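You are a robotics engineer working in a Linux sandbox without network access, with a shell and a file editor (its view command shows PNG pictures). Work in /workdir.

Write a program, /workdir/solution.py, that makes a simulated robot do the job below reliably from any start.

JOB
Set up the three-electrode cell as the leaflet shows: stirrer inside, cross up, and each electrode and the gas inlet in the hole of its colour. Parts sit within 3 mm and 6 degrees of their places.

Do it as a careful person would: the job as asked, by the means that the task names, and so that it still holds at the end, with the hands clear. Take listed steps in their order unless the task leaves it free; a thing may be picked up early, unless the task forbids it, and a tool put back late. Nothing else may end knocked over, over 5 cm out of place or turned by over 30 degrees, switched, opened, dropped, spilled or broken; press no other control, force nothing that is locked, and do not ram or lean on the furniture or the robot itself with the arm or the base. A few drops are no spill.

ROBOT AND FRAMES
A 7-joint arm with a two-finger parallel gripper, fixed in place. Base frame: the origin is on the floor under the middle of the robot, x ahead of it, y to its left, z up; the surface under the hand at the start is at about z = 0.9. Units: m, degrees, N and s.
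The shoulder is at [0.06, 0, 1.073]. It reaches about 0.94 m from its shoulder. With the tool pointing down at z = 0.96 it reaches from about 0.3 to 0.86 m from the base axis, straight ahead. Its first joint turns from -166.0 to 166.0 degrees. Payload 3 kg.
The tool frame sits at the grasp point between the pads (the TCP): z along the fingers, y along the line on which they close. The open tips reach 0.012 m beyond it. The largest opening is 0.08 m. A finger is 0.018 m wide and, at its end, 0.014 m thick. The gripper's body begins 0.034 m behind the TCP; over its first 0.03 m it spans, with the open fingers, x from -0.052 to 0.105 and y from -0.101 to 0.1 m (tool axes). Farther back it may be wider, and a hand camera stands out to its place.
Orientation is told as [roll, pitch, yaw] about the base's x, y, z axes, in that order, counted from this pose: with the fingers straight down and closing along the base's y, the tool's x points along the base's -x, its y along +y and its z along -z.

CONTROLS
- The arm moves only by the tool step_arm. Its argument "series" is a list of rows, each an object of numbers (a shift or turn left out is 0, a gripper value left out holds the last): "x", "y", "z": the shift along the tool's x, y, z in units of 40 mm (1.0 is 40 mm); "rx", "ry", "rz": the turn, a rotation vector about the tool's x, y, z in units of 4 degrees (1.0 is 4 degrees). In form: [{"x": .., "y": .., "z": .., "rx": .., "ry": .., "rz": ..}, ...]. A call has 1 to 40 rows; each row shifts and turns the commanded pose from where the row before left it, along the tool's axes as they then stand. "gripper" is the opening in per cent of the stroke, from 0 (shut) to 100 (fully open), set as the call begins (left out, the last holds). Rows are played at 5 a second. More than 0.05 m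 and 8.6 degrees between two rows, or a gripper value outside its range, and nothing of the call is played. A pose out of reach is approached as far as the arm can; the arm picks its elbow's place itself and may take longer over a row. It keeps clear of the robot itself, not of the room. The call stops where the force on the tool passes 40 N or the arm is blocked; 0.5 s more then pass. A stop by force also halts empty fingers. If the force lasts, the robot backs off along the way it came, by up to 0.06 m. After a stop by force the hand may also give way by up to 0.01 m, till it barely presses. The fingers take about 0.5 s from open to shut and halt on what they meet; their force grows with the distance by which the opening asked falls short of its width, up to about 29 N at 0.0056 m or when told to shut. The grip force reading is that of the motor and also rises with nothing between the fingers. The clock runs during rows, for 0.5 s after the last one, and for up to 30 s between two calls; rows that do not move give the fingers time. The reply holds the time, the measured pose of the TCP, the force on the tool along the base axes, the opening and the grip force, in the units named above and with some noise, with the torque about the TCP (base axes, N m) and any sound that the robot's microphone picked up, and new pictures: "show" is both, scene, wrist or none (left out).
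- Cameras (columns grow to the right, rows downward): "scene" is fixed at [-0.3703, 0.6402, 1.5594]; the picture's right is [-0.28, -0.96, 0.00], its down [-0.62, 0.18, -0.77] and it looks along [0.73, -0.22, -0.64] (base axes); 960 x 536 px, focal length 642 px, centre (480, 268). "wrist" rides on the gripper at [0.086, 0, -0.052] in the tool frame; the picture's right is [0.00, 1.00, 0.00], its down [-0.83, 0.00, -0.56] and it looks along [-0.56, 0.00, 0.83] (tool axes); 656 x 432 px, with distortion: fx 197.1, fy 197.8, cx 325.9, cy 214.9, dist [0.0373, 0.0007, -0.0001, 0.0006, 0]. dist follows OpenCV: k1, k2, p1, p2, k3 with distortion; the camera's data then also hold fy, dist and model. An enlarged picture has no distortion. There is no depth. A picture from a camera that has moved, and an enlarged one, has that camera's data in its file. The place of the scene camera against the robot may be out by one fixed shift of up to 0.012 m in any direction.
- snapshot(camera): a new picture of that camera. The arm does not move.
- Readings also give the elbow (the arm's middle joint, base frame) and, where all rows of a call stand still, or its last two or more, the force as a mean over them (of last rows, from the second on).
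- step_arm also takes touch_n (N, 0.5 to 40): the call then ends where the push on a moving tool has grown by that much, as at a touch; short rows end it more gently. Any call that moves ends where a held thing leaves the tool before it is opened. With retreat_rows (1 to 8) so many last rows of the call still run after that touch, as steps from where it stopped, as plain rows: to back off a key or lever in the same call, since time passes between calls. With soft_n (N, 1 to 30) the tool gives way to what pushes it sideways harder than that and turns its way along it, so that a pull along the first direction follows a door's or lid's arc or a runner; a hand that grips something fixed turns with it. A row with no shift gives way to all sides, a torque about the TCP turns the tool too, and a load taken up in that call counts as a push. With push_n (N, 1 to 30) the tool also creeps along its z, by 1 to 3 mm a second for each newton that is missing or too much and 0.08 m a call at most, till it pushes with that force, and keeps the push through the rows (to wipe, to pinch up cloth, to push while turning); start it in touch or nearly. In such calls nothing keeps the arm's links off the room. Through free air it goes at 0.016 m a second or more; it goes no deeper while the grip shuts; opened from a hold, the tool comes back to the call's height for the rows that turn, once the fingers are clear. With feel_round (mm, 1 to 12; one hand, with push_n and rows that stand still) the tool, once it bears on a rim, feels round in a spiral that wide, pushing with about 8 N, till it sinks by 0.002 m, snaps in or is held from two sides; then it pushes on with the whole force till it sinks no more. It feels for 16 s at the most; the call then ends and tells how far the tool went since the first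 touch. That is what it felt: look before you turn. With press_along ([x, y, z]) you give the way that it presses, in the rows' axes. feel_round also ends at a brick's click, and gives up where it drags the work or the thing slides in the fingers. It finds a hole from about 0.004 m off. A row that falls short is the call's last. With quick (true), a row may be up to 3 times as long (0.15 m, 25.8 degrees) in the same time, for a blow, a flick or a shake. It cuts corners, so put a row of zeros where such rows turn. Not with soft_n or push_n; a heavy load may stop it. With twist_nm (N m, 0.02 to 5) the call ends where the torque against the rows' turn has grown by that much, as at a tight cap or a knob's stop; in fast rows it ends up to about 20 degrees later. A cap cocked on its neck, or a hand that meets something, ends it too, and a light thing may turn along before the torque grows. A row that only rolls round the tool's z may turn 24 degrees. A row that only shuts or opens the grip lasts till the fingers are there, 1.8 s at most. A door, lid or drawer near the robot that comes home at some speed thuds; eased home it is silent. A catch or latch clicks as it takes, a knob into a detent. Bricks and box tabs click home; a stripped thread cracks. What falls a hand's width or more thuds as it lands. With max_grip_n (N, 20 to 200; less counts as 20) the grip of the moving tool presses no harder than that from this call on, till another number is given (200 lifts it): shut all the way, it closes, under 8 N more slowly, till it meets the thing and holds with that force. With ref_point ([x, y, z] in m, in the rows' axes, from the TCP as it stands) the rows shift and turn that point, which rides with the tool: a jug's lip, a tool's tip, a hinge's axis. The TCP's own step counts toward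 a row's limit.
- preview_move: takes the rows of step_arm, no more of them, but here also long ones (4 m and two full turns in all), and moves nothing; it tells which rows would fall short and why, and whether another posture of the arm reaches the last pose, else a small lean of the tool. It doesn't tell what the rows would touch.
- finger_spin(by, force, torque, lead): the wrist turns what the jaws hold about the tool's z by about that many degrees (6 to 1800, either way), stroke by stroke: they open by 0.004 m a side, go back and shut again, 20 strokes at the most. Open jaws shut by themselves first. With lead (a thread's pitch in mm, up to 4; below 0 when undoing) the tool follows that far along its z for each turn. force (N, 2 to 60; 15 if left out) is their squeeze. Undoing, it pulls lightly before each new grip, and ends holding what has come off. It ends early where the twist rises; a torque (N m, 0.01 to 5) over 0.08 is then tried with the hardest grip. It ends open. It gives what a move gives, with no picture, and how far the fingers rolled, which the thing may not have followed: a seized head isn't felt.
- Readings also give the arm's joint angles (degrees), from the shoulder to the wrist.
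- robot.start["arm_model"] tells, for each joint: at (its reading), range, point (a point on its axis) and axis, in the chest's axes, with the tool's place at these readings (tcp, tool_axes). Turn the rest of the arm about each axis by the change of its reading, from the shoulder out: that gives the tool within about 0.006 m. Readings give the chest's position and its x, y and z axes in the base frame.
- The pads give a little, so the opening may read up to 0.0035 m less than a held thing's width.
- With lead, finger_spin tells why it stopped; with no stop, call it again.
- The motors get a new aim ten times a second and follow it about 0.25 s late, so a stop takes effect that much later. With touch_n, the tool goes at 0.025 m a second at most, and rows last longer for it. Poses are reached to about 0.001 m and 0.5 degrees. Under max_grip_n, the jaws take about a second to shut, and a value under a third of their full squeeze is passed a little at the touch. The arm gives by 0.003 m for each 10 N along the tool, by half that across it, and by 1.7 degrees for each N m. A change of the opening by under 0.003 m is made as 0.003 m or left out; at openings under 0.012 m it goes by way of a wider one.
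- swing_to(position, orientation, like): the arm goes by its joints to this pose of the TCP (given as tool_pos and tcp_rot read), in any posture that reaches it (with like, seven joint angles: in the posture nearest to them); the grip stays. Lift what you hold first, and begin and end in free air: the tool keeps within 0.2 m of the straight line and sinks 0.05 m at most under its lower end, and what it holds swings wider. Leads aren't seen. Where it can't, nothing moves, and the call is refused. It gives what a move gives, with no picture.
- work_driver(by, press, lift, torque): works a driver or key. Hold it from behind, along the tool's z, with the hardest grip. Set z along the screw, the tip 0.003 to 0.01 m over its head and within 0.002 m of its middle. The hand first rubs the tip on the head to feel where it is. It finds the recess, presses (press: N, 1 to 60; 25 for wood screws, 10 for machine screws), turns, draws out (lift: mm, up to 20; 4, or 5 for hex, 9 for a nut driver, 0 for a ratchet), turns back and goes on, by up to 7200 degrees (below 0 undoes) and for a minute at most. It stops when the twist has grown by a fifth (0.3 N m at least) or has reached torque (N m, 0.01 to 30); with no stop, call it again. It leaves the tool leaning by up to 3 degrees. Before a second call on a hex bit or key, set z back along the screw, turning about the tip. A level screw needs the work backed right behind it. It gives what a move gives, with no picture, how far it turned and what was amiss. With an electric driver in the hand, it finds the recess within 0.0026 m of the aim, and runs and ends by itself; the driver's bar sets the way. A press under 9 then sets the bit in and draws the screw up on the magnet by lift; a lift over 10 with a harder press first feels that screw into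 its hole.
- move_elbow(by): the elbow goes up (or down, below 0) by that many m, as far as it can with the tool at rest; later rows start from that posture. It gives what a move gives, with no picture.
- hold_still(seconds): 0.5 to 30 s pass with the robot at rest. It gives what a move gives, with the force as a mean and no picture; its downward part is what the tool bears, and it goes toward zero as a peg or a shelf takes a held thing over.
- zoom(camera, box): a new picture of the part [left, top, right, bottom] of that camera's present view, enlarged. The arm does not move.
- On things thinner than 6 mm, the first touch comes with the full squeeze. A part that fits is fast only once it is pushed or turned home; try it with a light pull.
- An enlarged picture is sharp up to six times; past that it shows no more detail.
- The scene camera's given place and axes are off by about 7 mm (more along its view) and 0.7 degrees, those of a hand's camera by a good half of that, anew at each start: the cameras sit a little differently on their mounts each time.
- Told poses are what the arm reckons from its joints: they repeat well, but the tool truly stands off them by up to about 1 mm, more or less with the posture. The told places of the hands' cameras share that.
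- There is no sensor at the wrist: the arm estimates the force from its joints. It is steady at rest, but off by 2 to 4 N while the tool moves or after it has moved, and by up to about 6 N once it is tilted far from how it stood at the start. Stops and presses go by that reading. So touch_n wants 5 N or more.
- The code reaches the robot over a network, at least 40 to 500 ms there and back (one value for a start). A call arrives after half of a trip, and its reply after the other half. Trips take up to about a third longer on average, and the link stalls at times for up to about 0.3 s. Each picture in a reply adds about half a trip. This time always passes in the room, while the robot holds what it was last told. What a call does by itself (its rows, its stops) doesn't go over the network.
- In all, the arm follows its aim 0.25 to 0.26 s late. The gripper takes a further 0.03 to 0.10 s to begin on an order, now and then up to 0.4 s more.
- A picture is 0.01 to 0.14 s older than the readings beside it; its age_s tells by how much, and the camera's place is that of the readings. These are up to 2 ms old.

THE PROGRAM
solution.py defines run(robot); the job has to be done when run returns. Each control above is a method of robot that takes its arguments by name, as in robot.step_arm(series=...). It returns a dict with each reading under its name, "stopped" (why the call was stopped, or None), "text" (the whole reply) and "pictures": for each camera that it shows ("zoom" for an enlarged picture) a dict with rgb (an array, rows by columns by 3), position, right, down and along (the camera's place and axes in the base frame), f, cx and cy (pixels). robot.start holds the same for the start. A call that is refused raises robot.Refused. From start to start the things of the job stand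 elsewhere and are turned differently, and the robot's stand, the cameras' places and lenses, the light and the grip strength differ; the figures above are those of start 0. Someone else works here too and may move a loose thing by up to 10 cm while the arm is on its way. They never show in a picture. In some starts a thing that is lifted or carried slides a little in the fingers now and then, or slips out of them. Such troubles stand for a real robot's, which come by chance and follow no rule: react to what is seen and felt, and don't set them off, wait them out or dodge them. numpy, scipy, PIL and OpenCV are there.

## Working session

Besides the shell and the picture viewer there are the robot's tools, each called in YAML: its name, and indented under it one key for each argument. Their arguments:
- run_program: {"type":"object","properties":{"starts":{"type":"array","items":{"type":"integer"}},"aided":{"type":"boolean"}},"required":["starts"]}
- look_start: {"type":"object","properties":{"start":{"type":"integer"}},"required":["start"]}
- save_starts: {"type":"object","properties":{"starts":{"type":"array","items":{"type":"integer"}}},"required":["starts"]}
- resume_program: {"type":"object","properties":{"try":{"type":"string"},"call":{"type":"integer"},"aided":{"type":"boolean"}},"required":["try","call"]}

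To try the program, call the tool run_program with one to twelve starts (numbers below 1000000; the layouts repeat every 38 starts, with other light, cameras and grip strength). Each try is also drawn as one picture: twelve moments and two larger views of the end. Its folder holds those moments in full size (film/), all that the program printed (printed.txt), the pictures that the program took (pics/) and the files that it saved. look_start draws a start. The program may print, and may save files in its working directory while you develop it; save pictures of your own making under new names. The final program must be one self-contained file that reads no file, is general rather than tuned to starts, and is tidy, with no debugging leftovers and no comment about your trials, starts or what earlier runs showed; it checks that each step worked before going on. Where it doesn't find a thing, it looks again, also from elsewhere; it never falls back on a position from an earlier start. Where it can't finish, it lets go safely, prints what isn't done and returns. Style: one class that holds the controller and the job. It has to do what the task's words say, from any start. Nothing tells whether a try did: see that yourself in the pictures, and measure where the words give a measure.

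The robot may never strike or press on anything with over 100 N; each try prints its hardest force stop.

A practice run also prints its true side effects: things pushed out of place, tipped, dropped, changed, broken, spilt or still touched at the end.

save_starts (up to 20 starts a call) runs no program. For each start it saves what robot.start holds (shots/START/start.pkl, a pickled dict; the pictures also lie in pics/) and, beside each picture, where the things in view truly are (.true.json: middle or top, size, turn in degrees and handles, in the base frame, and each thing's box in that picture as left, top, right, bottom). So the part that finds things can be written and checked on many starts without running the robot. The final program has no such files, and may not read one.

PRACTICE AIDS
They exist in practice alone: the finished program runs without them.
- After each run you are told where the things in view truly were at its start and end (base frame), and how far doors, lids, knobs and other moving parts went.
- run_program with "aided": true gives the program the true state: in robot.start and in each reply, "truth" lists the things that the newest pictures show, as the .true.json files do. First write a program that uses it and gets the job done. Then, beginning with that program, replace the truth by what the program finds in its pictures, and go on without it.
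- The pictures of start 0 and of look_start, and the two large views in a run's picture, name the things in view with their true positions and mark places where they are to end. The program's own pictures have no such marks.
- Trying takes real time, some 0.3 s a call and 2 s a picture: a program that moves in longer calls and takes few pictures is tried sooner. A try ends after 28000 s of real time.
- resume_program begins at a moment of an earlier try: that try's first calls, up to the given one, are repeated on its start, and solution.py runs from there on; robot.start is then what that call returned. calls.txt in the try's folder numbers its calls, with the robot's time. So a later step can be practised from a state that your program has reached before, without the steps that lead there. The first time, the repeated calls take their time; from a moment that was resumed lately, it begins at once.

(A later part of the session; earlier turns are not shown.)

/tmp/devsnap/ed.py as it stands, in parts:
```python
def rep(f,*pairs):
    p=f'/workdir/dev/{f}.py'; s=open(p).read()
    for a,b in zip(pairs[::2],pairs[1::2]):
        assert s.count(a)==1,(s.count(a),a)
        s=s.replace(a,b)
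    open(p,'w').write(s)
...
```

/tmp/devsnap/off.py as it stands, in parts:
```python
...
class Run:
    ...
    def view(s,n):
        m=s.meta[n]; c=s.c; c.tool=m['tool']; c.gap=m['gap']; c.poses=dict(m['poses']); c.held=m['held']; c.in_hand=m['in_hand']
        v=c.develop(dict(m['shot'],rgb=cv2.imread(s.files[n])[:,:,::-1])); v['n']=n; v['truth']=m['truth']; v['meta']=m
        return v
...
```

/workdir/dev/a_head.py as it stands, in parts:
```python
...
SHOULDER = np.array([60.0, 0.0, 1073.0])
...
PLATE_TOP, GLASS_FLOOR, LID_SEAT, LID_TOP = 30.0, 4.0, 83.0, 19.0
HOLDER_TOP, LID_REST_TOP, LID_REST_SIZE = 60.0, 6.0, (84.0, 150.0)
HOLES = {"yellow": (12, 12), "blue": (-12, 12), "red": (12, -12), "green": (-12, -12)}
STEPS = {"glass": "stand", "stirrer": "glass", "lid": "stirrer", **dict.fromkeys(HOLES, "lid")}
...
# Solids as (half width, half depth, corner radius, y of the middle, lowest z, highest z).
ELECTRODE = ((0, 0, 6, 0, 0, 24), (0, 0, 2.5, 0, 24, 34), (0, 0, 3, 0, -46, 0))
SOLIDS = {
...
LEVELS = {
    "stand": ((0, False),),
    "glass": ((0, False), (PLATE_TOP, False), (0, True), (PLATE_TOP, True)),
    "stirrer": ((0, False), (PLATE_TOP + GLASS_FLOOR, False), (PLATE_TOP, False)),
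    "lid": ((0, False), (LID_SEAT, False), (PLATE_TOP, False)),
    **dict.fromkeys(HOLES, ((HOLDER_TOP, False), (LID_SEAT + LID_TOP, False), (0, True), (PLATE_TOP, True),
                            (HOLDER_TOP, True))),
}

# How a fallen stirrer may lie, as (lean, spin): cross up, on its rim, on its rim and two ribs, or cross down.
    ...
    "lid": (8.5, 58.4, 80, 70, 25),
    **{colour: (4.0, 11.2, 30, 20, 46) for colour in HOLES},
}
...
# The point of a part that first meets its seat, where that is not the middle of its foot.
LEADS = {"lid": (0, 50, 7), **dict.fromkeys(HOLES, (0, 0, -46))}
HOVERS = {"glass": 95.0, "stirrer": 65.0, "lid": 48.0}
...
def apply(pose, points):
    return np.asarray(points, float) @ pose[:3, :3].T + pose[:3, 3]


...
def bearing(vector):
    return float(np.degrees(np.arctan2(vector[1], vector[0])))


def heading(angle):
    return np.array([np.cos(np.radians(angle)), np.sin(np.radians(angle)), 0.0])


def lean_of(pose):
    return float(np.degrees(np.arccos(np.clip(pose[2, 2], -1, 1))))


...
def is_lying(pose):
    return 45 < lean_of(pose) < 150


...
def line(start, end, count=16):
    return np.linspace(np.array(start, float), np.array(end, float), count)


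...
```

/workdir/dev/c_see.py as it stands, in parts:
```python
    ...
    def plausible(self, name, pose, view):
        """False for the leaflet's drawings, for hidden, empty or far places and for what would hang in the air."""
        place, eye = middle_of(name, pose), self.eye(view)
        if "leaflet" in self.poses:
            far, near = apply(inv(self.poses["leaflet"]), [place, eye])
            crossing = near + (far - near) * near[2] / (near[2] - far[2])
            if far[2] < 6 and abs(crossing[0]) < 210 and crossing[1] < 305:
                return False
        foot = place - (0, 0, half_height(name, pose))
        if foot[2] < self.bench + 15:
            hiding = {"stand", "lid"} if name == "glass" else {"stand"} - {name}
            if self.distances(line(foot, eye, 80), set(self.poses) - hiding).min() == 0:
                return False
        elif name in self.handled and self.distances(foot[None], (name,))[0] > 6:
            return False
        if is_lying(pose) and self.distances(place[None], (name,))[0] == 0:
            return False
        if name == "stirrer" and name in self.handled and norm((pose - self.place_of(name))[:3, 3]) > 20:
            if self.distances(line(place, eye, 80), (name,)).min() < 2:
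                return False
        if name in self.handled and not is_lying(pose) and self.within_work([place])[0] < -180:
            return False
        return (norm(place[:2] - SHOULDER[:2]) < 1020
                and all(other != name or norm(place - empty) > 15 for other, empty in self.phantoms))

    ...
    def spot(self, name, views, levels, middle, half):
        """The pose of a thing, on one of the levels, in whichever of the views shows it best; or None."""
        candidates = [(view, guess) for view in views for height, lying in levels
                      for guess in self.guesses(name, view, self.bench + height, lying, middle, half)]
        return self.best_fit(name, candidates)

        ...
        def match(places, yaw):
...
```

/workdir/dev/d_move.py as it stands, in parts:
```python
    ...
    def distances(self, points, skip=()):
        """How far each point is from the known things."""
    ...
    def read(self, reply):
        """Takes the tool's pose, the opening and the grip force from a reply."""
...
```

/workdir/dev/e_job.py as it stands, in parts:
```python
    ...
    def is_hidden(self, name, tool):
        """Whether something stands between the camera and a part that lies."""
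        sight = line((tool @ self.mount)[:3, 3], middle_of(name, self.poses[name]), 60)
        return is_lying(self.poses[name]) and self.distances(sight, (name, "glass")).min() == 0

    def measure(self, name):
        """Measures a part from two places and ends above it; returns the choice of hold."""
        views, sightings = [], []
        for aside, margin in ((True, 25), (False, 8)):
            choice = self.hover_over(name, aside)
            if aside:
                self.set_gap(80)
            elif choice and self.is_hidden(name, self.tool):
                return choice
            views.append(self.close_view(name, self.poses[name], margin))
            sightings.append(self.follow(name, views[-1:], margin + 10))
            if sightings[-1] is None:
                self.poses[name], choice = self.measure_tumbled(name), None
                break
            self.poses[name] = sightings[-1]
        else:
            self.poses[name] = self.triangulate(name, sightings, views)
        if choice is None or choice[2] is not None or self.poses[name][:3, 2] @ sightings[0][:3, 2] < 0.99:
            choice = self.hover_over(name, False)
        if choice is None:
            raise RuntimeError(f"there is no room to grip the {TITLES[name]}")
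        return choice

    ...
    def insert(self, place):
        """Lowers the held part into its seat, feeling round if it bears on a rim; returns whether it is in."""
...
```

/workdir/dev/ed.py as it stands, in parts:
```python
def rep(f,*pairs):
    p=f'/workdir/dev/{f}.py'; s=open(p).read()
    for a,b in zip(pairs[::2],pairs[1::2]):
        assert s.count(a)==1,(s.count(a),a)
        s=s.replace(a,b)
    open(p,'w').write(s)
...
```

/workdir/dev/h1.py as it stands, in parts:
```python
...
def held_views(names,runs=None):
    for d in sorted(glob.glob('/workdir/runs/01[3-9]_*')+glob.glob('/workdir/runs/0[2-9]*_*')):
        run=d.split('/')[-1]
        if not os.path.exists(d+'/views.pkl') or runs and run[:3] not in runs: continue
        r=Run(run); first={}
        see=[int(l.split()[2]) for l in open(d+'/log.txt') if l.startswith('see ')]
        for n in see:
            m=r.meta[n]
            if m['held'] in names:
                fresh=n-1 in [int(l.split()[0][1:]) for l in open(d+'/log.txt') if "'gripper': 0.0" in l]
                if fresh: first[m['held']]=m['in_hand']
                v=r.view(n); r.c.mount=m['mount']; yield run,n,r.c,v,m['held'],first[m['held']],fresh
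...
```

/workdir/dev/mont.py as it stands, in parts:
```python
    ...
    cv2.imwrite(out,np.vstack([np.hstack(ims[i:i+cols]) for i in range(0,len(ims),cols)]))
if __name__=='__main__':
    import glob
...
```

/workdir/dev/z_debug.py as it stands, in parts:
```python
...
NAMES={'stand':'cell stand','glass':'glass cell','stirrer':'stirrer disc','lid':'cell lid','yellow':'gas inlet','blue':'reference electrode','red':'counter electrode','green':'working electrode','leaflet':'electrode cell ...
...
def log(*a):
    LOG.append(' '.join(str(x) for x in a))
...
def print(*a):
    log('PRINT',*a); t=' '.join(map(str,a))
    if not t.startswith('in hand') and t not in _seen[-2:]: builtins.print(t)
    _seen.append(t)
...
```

View /tmp/m.png

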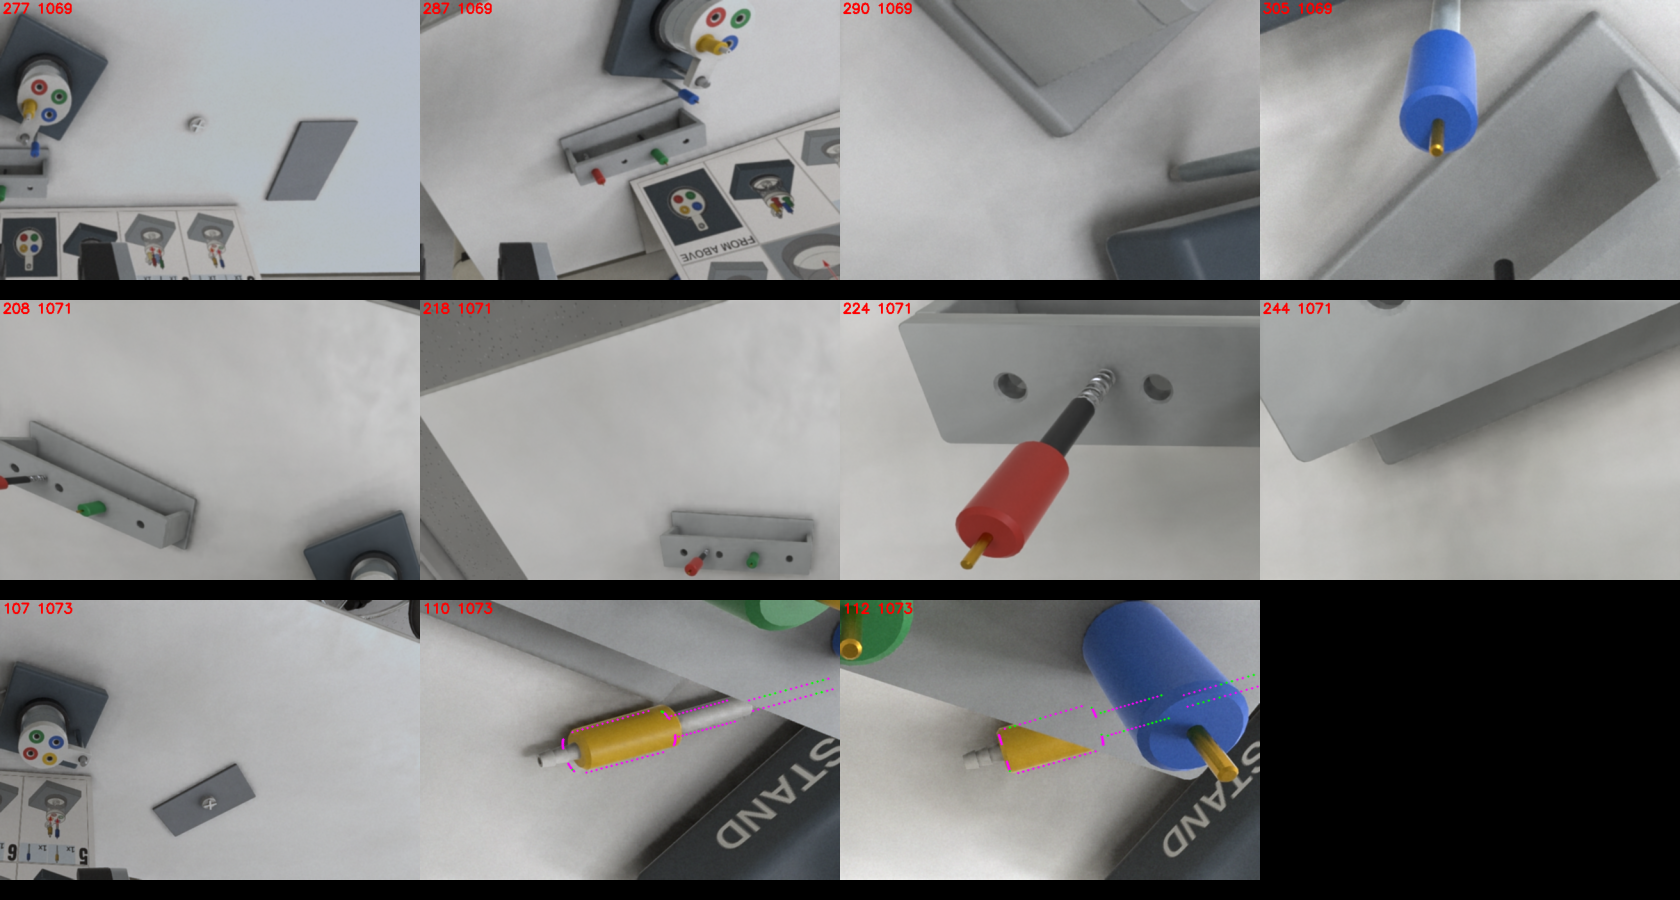

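```bash
cd /workdir/dev; mkdir -p old/src_f0; cp a_head.py b_init.py d_move.py c_see.py e_job.py old/src_f0/; cat > /tmp/e.py <<'EOF'
import sys; sys.path.insert(0,'/workdir/dev')
from ed import *
rep('a_head','''    **dict.fromkeys(HOLES, ((HOLDER_TOP, False), (LID_SEAT + LID_TOP, False), (0, True), (PLATE_TOP, True),
                            (HOLDER_TOP, True))),
''','''    **dict.fromkeys(HOLES, ((HOLDER_TOP, False), (LID_SEAT + LID_TOP, False),
                            *((floor, True) for floor in (0, PLATE_TOP, HOLDER_TOP)),
                            *((floor + SHAFT, False) for floor in (0, PLATE_TOP, HOLDER_TOP, LID_SEAT + LID_TOP)))),
''',
'''HOLDER_TOP, LID_REST_TOP, LID_REST_SIZE = 60.0, 6.0, (84.0, 150.0)
''','''HOLDER_TOP, LID_REST_TOP, LID_REST_SIZE, SHAFT = 60.0, 6.0, (84.0, 150.0), 46.0
''','(0, 0, 3, 0, -46, 0))','(0, 0, 3, 0, -SHAFT, 0))','(4.0, 11.2, 30, 20, 46)','(4.0, 11.2, 30, 20, SHAFT)','(0, 0, -46))}','(0, 0, -SHAFT))}')
rep('c_see','''        if foot[2] < self.bench + 15:
            hiding''','''        if name in HOLES and name in self.handled and not is_lying(pose):
            ends = np.array([foot, foot - (0, 0, SHAFT)])
            if (min(*self.distances(ends, (name,)), ends[1, 2] - self.bench) > 6
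                    or self.distances(line(place, eye, 80), (name,)).min() == 0):
                return False
        elif foot[2] < self.bench + 15:
            hiding''')
rep('e_job','''            elif choice and self.is_hidden(name, self.tool):
                return choice
''','',
'''            if sightings[-1] is None:
                self.poses[name], choice''','''            if sightings[-1] is None:
                if choice and not aside and self.is_hidden(name, self.tool):
                    return choice
                self.poses[name], choice''',
'''        """Whether something stands between the camera and a part that lies."""''','''        """Whether something stands in, or close to, the camera's line of sight to a part that lies."""''',
'''self.distances(sight, (name, "glass")).min() == 0''','''self.distances(sight, (name, "glass")).min() < 5''')
EOF
python3 /tmp/e.py; cat > t8.py <<'EOF'
from off import *
import re
from multiprocessing import Pool
def one(run):
    R=Run(run); c=R.c; L=open(R.dir+'/log.txt').read().split('\n'); out=[]
    for i,l in enumerate(L):
        m=re.match(r'PRINT Trouble: test drop (\w+)',l)
        if not m: continue
        name=m[1]; sets=[]
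        for x in L[i:i+60]:
            if x.startswith('PRINT fell'): fell=x[11:40]; break
            k=re.match(r'spot stand \[(.*?)\]',x)
            if k: sets.append([int(a) for a in k[1].split(',')])
        ns=sets[0]; order=list(STEPS); c.handled=set(order[:order.index(name)+1]); c.done=order[:order.index(name)]
        first=next(m for m in R.meta.values() if len(m['poses'])>=9); c.feet=[p[:2,3] for p in first['poses'].values()]
        res=[]
        for k in range(4):
            nn=[n+5*k for n in ns]
            if not all(n in R.meta for n in nn): break
            views=[R.view(n) for n in nn]; c.poses.pop(name,None)
            t=time.process_time(); mid=SHOULDER+640*heading(bearing(c.tool[:3,3]-SHOULDER))
            p=c.spot(name,views,LEVELS[name],mid,440); T=views[-1]['truth'][NAMES[name]]
            res.append('None' if p is None else f'off {norm(apply(p,(0,0,-7))-1000*np.array(T["centre"])):.0f} z{p[2,3]-c.bench:.0f} lean {lean_of(p):.0f} cpu{time.process_time()-t:.0f}')
            if p is not None: break
        out.append(f'{run} {name} {fell} -> {res}')
    return '\n'.join(out)
if __name__=='__main__':
    runs=[f'082_start{s}' for s in range(1060,1068)]+[f'083_start{s}' for s in range(1068,1074)]
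    with Pool(4) as p: print('\n'.join(p.map(one,runs)))
    R=Run('083_start1073'); R.view(112); print(R.c.is_hidden('yellow',R.c.tool))
EOF
nproc; OMP_NUM_THREADS=1 timeout 560 python3 t8.py
```

```text
2
082_start1060 yellow [-18. -70.   5.] 90 seen (arr -> ['off 1 z6 lean 90 cpu2']
082_start1060 blue [-79. -74.   5.] 90 seen (arr -> ['off 1 z6 lean 90 cpu2']
082_start1060 red [-103.  -52.    5.] 90 seen ( -> ['off 1 z6 lean 90 cpu2']
082_start1060 green [-20.   0.  52.] 0 seen (arra -> ['off 1 z60 lean 0 cpu2']
082_start1061 yellow [-140.   69.    5.] 90 seen ( -> ['off 2 z6 lean 90 cpu2']
082_start1061 blue [-126.   28.    5.] 90 seen ( -> ['off 1 z6 lean 90 cpu2']
082_start1061 red [33.  9. 98.] 0 seen None -> ['None', 'None', 'off 4 z102 lean 0 cpu2']
082_start1061 green [ -7. -32.  10.] 101 seen (ar -> ['off 38 z6 lean 90 cpu2']
082_start1062 yellow [  92. -135.    6.] 90 seen ( -> ['off 2 z6 lean 90 cpu2']
082_start1062 blue [-238. -335. -894.] 90 seen ( -> ['None']
082_start1062 red [61. -1. 53.] 0 seen (array([ -> ['off 2 z60 lean 0 cpu2']
082_start1062 green [-19.  -2.  53.] 0 seen (arra -> ['off 1 z60 lean 0 cpu2']
082_start1063 yellow [ -1. -59.   7.] 93 seen (arr -> ['off 4 z6 lean 90 cpu2']
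082_start1063 blue [-61.  -2.  52.] 0 seen (arra -> ['off 2 z60 lean 0 cpu2']
082_start1063 red [ -6. -75.   5.] 90 seen (arr -> ['off 1 z6 lean 90 cpu2']
082_start1063 green [-96.  34.   5.] 90 seen (arr -> ['off 36 z6 lean 90 cpu2']
082_start1064 yellow [-142.   24.    6.] 90 seen ( -> ['off 2 z6 lean 90 cpu2']
082_start1064 blue [ 10. 161.   6.] 90 seen (arr -> ['off 37 z6 lean 90 cpu3']
082_start1064 red [-78. -71.   6.] 90 seen (arr -> ['off 1 z6 lean 90 cpu2']
082_start1064 green [-44. -11.  99.] 0 seen (arra -> ['off 5 z102 lean 0 cpu2']
082_start1065 yellow [-55. -91.   7.] 90 seen (arr -> ['off 1 z6 lean 90 cpu2']
082_start1065 blue [-60.  -1.  54.] 0 seen (arra -> ['off 1 z60 lean 0 cpu2']
082_start1065 red [ -8. 109.   7.] 90 seen (arr -> ['off 2 z6 lean 90 cpu2']
082_start1065 green [-106.   26.    7.] 90 seen ( -> ['off 2 z6 lean 90 cpu2']
082_start1066 yellow [21. -2. 53.] 0 seen (array([ -> ['off 2 z60 lean 0 cpu2']
082_start1066 blue [-114.    4.    5.] 90 seen ( -> ['None', 'off 39 z6 lean 90 cpu2']
082_start1066 red [  58. -145.    5.] 90 seen ( -> ['off 37 z6 lean 90 cpu2']
082_start1066 green [ -78. -137.    5.] 90 seen ( -> ['off 2 z6 lean 90 cpu2']
082_start1067 yellow [ 38. -91.   6.] 90 seen (arr -> ['off 2 z6 lean 90 cpu2']
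082_start1067 blue [-113.    6.    6.] 90 seen ( -> ['off 4 z6 lean 90 cpu2']
082_start1067 red [187.  -5.   6.] 90 seen (arr -> ['off 1 z6 lean 90 cpu2']
082_start1067 green [-108.  -15.   50.] 120 seen  -> ['off 15 z36 lean 90 cpu2']
083_start1068 yellow [ -97. -118.    5.] 90 seen ( -> ['off 37 z6 lean 90 cpu2']
083_start1068 blue [-125.  -22.    5.] 90 seen ( -> ['off 1 z6 lean 90 cpu2']
083_start1068 red [-22. -74.   5.] 90 seen (arr -> ['off 2 z6 lean 90 cpu2']
083_start1068 green [-163.  -32.    5.] 90 seen ( -> ['off 1 z6 lean 90 cpu2']
083_start1069 yellow [ 15. -49.   8.] 95 seen (arr -> ['off 4 z6 lean 90 cpu2']
083_start1069 blue [-68. -66.  39.] 0 seen (arra -> ['off 1 z46 lean 0 cpu2']
083_start1069 red [ 45. -85.   6.] 90 seen (arr -> ['off 1 z6 lean 90 cpu2']
083_start1069 green [ 30. -81.   6.] 90 seen (arr -> ['off 2 z6 lean 90 cpu2']
083_start1070 yellow [-39.  84.   5.] 90 seen (arr -> ['off 1 z6 lean 90 cpu2']
083_start1070 blue [-61.   0.  52.] 0 seen (arra -> ['off 1 z60 lean 0 cpu2']
083_start1070 red [ 20. -47.   5.] 90 seen (arr -> ['off 39 z6 lean 90 cpu2']
083_start1070 green [-20.  -0.  52.] 0 seen (arra -> ['off 1 z60 lean 0 cpu2']
083_start1071 yellow [21. -0. 54.] 0 seen (array([ -> ['off 1 z60 lean 0 cpu2']
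083_start1071 blue [-58.  -0.  53.] 0 seen (arra -> ['off 2 z60 lean 0 cpu3']
083_start1071 red [33. -6. 99.] 0 seen (array([ -> ['off 287 z102 lean 0 cpu2']
083_start1071 green [ 129. -130.    6.] 90 seen ( -> ['None', 'None', 'off 1 z6 lean 90 cpu2']
083_start1072 yellow [-25.  12.  65.] 90 seen (arr -> ['off 2 z66 lean 90 cpu2']
083_start1072 blue [-61.  -1.  52.] 0 seen (arra -> ['off 1 z60 lean 0 cpu2']
083_start1072 red [-11.  64.   7.] 94 seen (arr -> ['off 2 z6 lean 90 cpu2']
083_start1072 green [-83.  52.   5.] 90 seen (arr -> ['off 2 z6 lean 90 cpu2']
083_start1073 yellow [-101.   33.    6.] 90 seen ( -> ['off 1 z6 lean 90 cpu2']
083_start1073 blue [-97. -16.   6.] 90 seen (arr -> ['off 1 z6 lean 90 cpu2']
083_start1073 red [207. -24.   6.] 90 seen (arr -> ['off 1 z6 lean 90 cpu2']
083_start1073 green [-145.    3.   36.] 86 seen ( -> ['off 2 z36 lean 90 cpu2']
True
```

```bash
cd /workdir && cat dev/mk.sh && wc -l dev/*.py | tail -40 && cat dev/t8.py && diff dev/old/src_f0/c_see.py dev/c_see.py; diff dev/old/src_f0/e_job.py dev/e_job.py; diff dev/old/src_f0/a_head.py dev/a_head.py
```

```text
#!/bin/bash
cd /workdir/dev; cat a_head.py b_init.py d_move.py c_see.py e_job.py > core.py
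if [ "$1" = final ]; then cp core.py ../solution.py; else cat core.py z_debug.py $1 > ../solution.py; fi
python3 -m pyflakes core.py 2>/dev/null; python3 -c "import ast;ast.parse(open('/workdir/solution.py').read())"; wc -l core.py
    41 dev/m2.py
    18 dev/m3.py
    14 dev/m4.py
    34 dev/m5.py
    59 dev/meas.py
    20 dev/mkresume.py
    16 dev/mont.py
    27 dev/off.py
     8 dev/ov.py
     7 dev/peek.py
    11 dev/plan.py
    13 dev/raw.py
    10 dev/strip.py
    13 dev/t1.py
    22 dev/t2.py
    14 dev/t3.py
    23 dev/t4.py
    26 dev/t5.py
     4 dev/t6.py
    13 dev/t7.py
    30 dev/t8.py
    30 dev/t9.py
    26 dev/x1.py
    20 dev/x10.py
    20 dev/x11.py
    40 dev/x12.py
    13 dev/x13.py
    19 dev/x14.py
    12 dev/x15.py
     5 dev/x16.py
    28 dev/x17.py
    10 dev/x2.py
    28 dev/x3.py
    32 dev/x4.py
    22 dev/x6.py
    14 dev/x7.py
    14 dev/x8.py
     6 dev/x9.py
    98 dev/z_debug.py
  4436 total
from off import *
import re
from multiprocessing import Pool
def one(run):
    R=Run(run); c=R.c; L=open(R.dir+'/log.txt').read().split('\n'); out=[]
    for i,l in enumerate(L):
        m=re.match(r'PRINT Trouble: test drop (\w+)',l)
        if not m: continue
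        name=m[1]; sets=[]
        for x in L[i:i+60]:
            if x.startswith('PRINT fell'): fell=x[11:40]; break
            k=re.match(r'spot stand \[(.*?)\]',x)
            if k: sets.append([int(a) for a in k[1].split(',')])
        ns=sets[0]; order=list(STEPS); c.handled=set(order[:order.index(name)+1]); c.done=order[:order.index(name)]
        first=next(m for m in R.meta.values() if len(m['poses'])>=9); c.feet=[p[:2,3] for p in first['poses'].values()]
        res=[]
        for k in range(4):
            nn=[n+5*k for n in ns]
            if not all(n in R.meta for n in nn): break
            views=[R.view(n) for n in nn]; c.poses.pop(name,None)
            t=time.process_time(); mid=SHOULDER+640*heading(bearing(c.tool[:3,3]-SHOULDER))
            p=c.spot(name,views,LEVELS[name],mid,440); T=views[-1]['truth'][NAMES[name]]
            res.append('None' if p is None else f'off {norm(apply(p,(0,0,-7))-1000*np.array(T["centre"])):.0f} z{p[2,3]-c.bench:.0f} lean {lean_of(p):.0f} cpu{time.process_time()-t:.0f}')
            if p is not None: break
        out.append(f'{run} {name} {fell} -> {res}')
    return '\n'.join(out)
if __name__=='__main__':
    runs=[f'082_start{s}' for s in range(1060,1068)]+[f'083_start{s}' for s in range(1068,1074)]
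    with Pool(4) as p: print('\n'.join(p.map(one,runs)))
    R=Run('083_start1073'); R.view(112); print(R.c.is_hidden('yellow',R.c.tool))
337c337,342
<         if foot[2] < self.bench + 15:
---
>         if name in HOLES and name in self.handled and not is_lying(pose):
>             ends = np.array([foot, foot - (0, 0, SHAFT)])
>             if (min(*self.distances(ends, (name,)), ends[1, 2] - self.bench) > 6
>                     or self.distances(line(place, eye, 80), (name,)).min() == 0):
>                 return False
>         elif foot[2] < self.bench + 15:
358c358
<         """Whether something stands between the camera and a part that lies."""
---
>         """Whether something stands in, or close to, the camera's line of sight to a part that lies."""
360c360
<         return is_lying(self.poses[name]) and self.distances(sight, (name, "glass")).min() == 0
---
>         return is_lying(self.poses[name]) and self.distances(sight, (name, "glass")).min() < 5
369,370d368
<             elif choice and self.is_hidden(name, self.tool):
<                 return choice
373a372,373
>                 if choice and not aside and self.is_hidden(name, self.tool):
>                     return choice
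23c23
< HOLDER_TOP, LID_REST_TOP, LID_REST_SIZE = 60.0, 6.0, (84.0, 150.0)
---
> HOLDER_TOP, LID_REST_TOP, LID_REST_SIZE, SHAFT = 60.0, 6.0, (84.0, 150.0), 46.0
30c30
< ELECTRODE = ((0, 0, 6, 0, 0, 24), (0, 0, 2.5, 0, 24, 34), (0, 0, 3, 0, -46, 0))
---
> ELECTRODE = ((0, 0, 6, 0, 0, 24), (0, 0, 2.5, 0, 24, 34), (0, 0, 3, 0, -SHAFT, 0))
71,72c71,73
<     **dict.fromkeys(HOLES, ((HOLDER_TOP, False), (LID_SEAT + LID_TOP, False), (0, True), (PLATE_TOP, True),
<                             (HOLDER_TOP, True))),
---
>     **dict.fromkeys(HOLES, ((HOLDER_TOP, False), (LID_SEAT + LID_TOP, False),
>                             *((floor, True) for floor in (0, PLATE_TOP, HOLDER_TOP)),
>                             *((floor + SHAFT, False) for floor in (0, PLATE_TOP, HOLDER_TOP, LID_SEAT + LID_TOP)))),
86c87
<     **{colour: (4.0, 11.2, 30, 20, 46) for colour in HOLES},
---
>     **{colour: (4.0, 11.2, 30, 20, SHAFT) for colour in HOLES},
91c92
< LEADS = {"lid": (0, 50, 7), **dict.fromkeys(HOLES, (0, 0, -46))}
---
> LEADS = {"lid": (0, 50, 7), **dict.fromkeys(HOLES, (0, 0, -SHAFT))}
```

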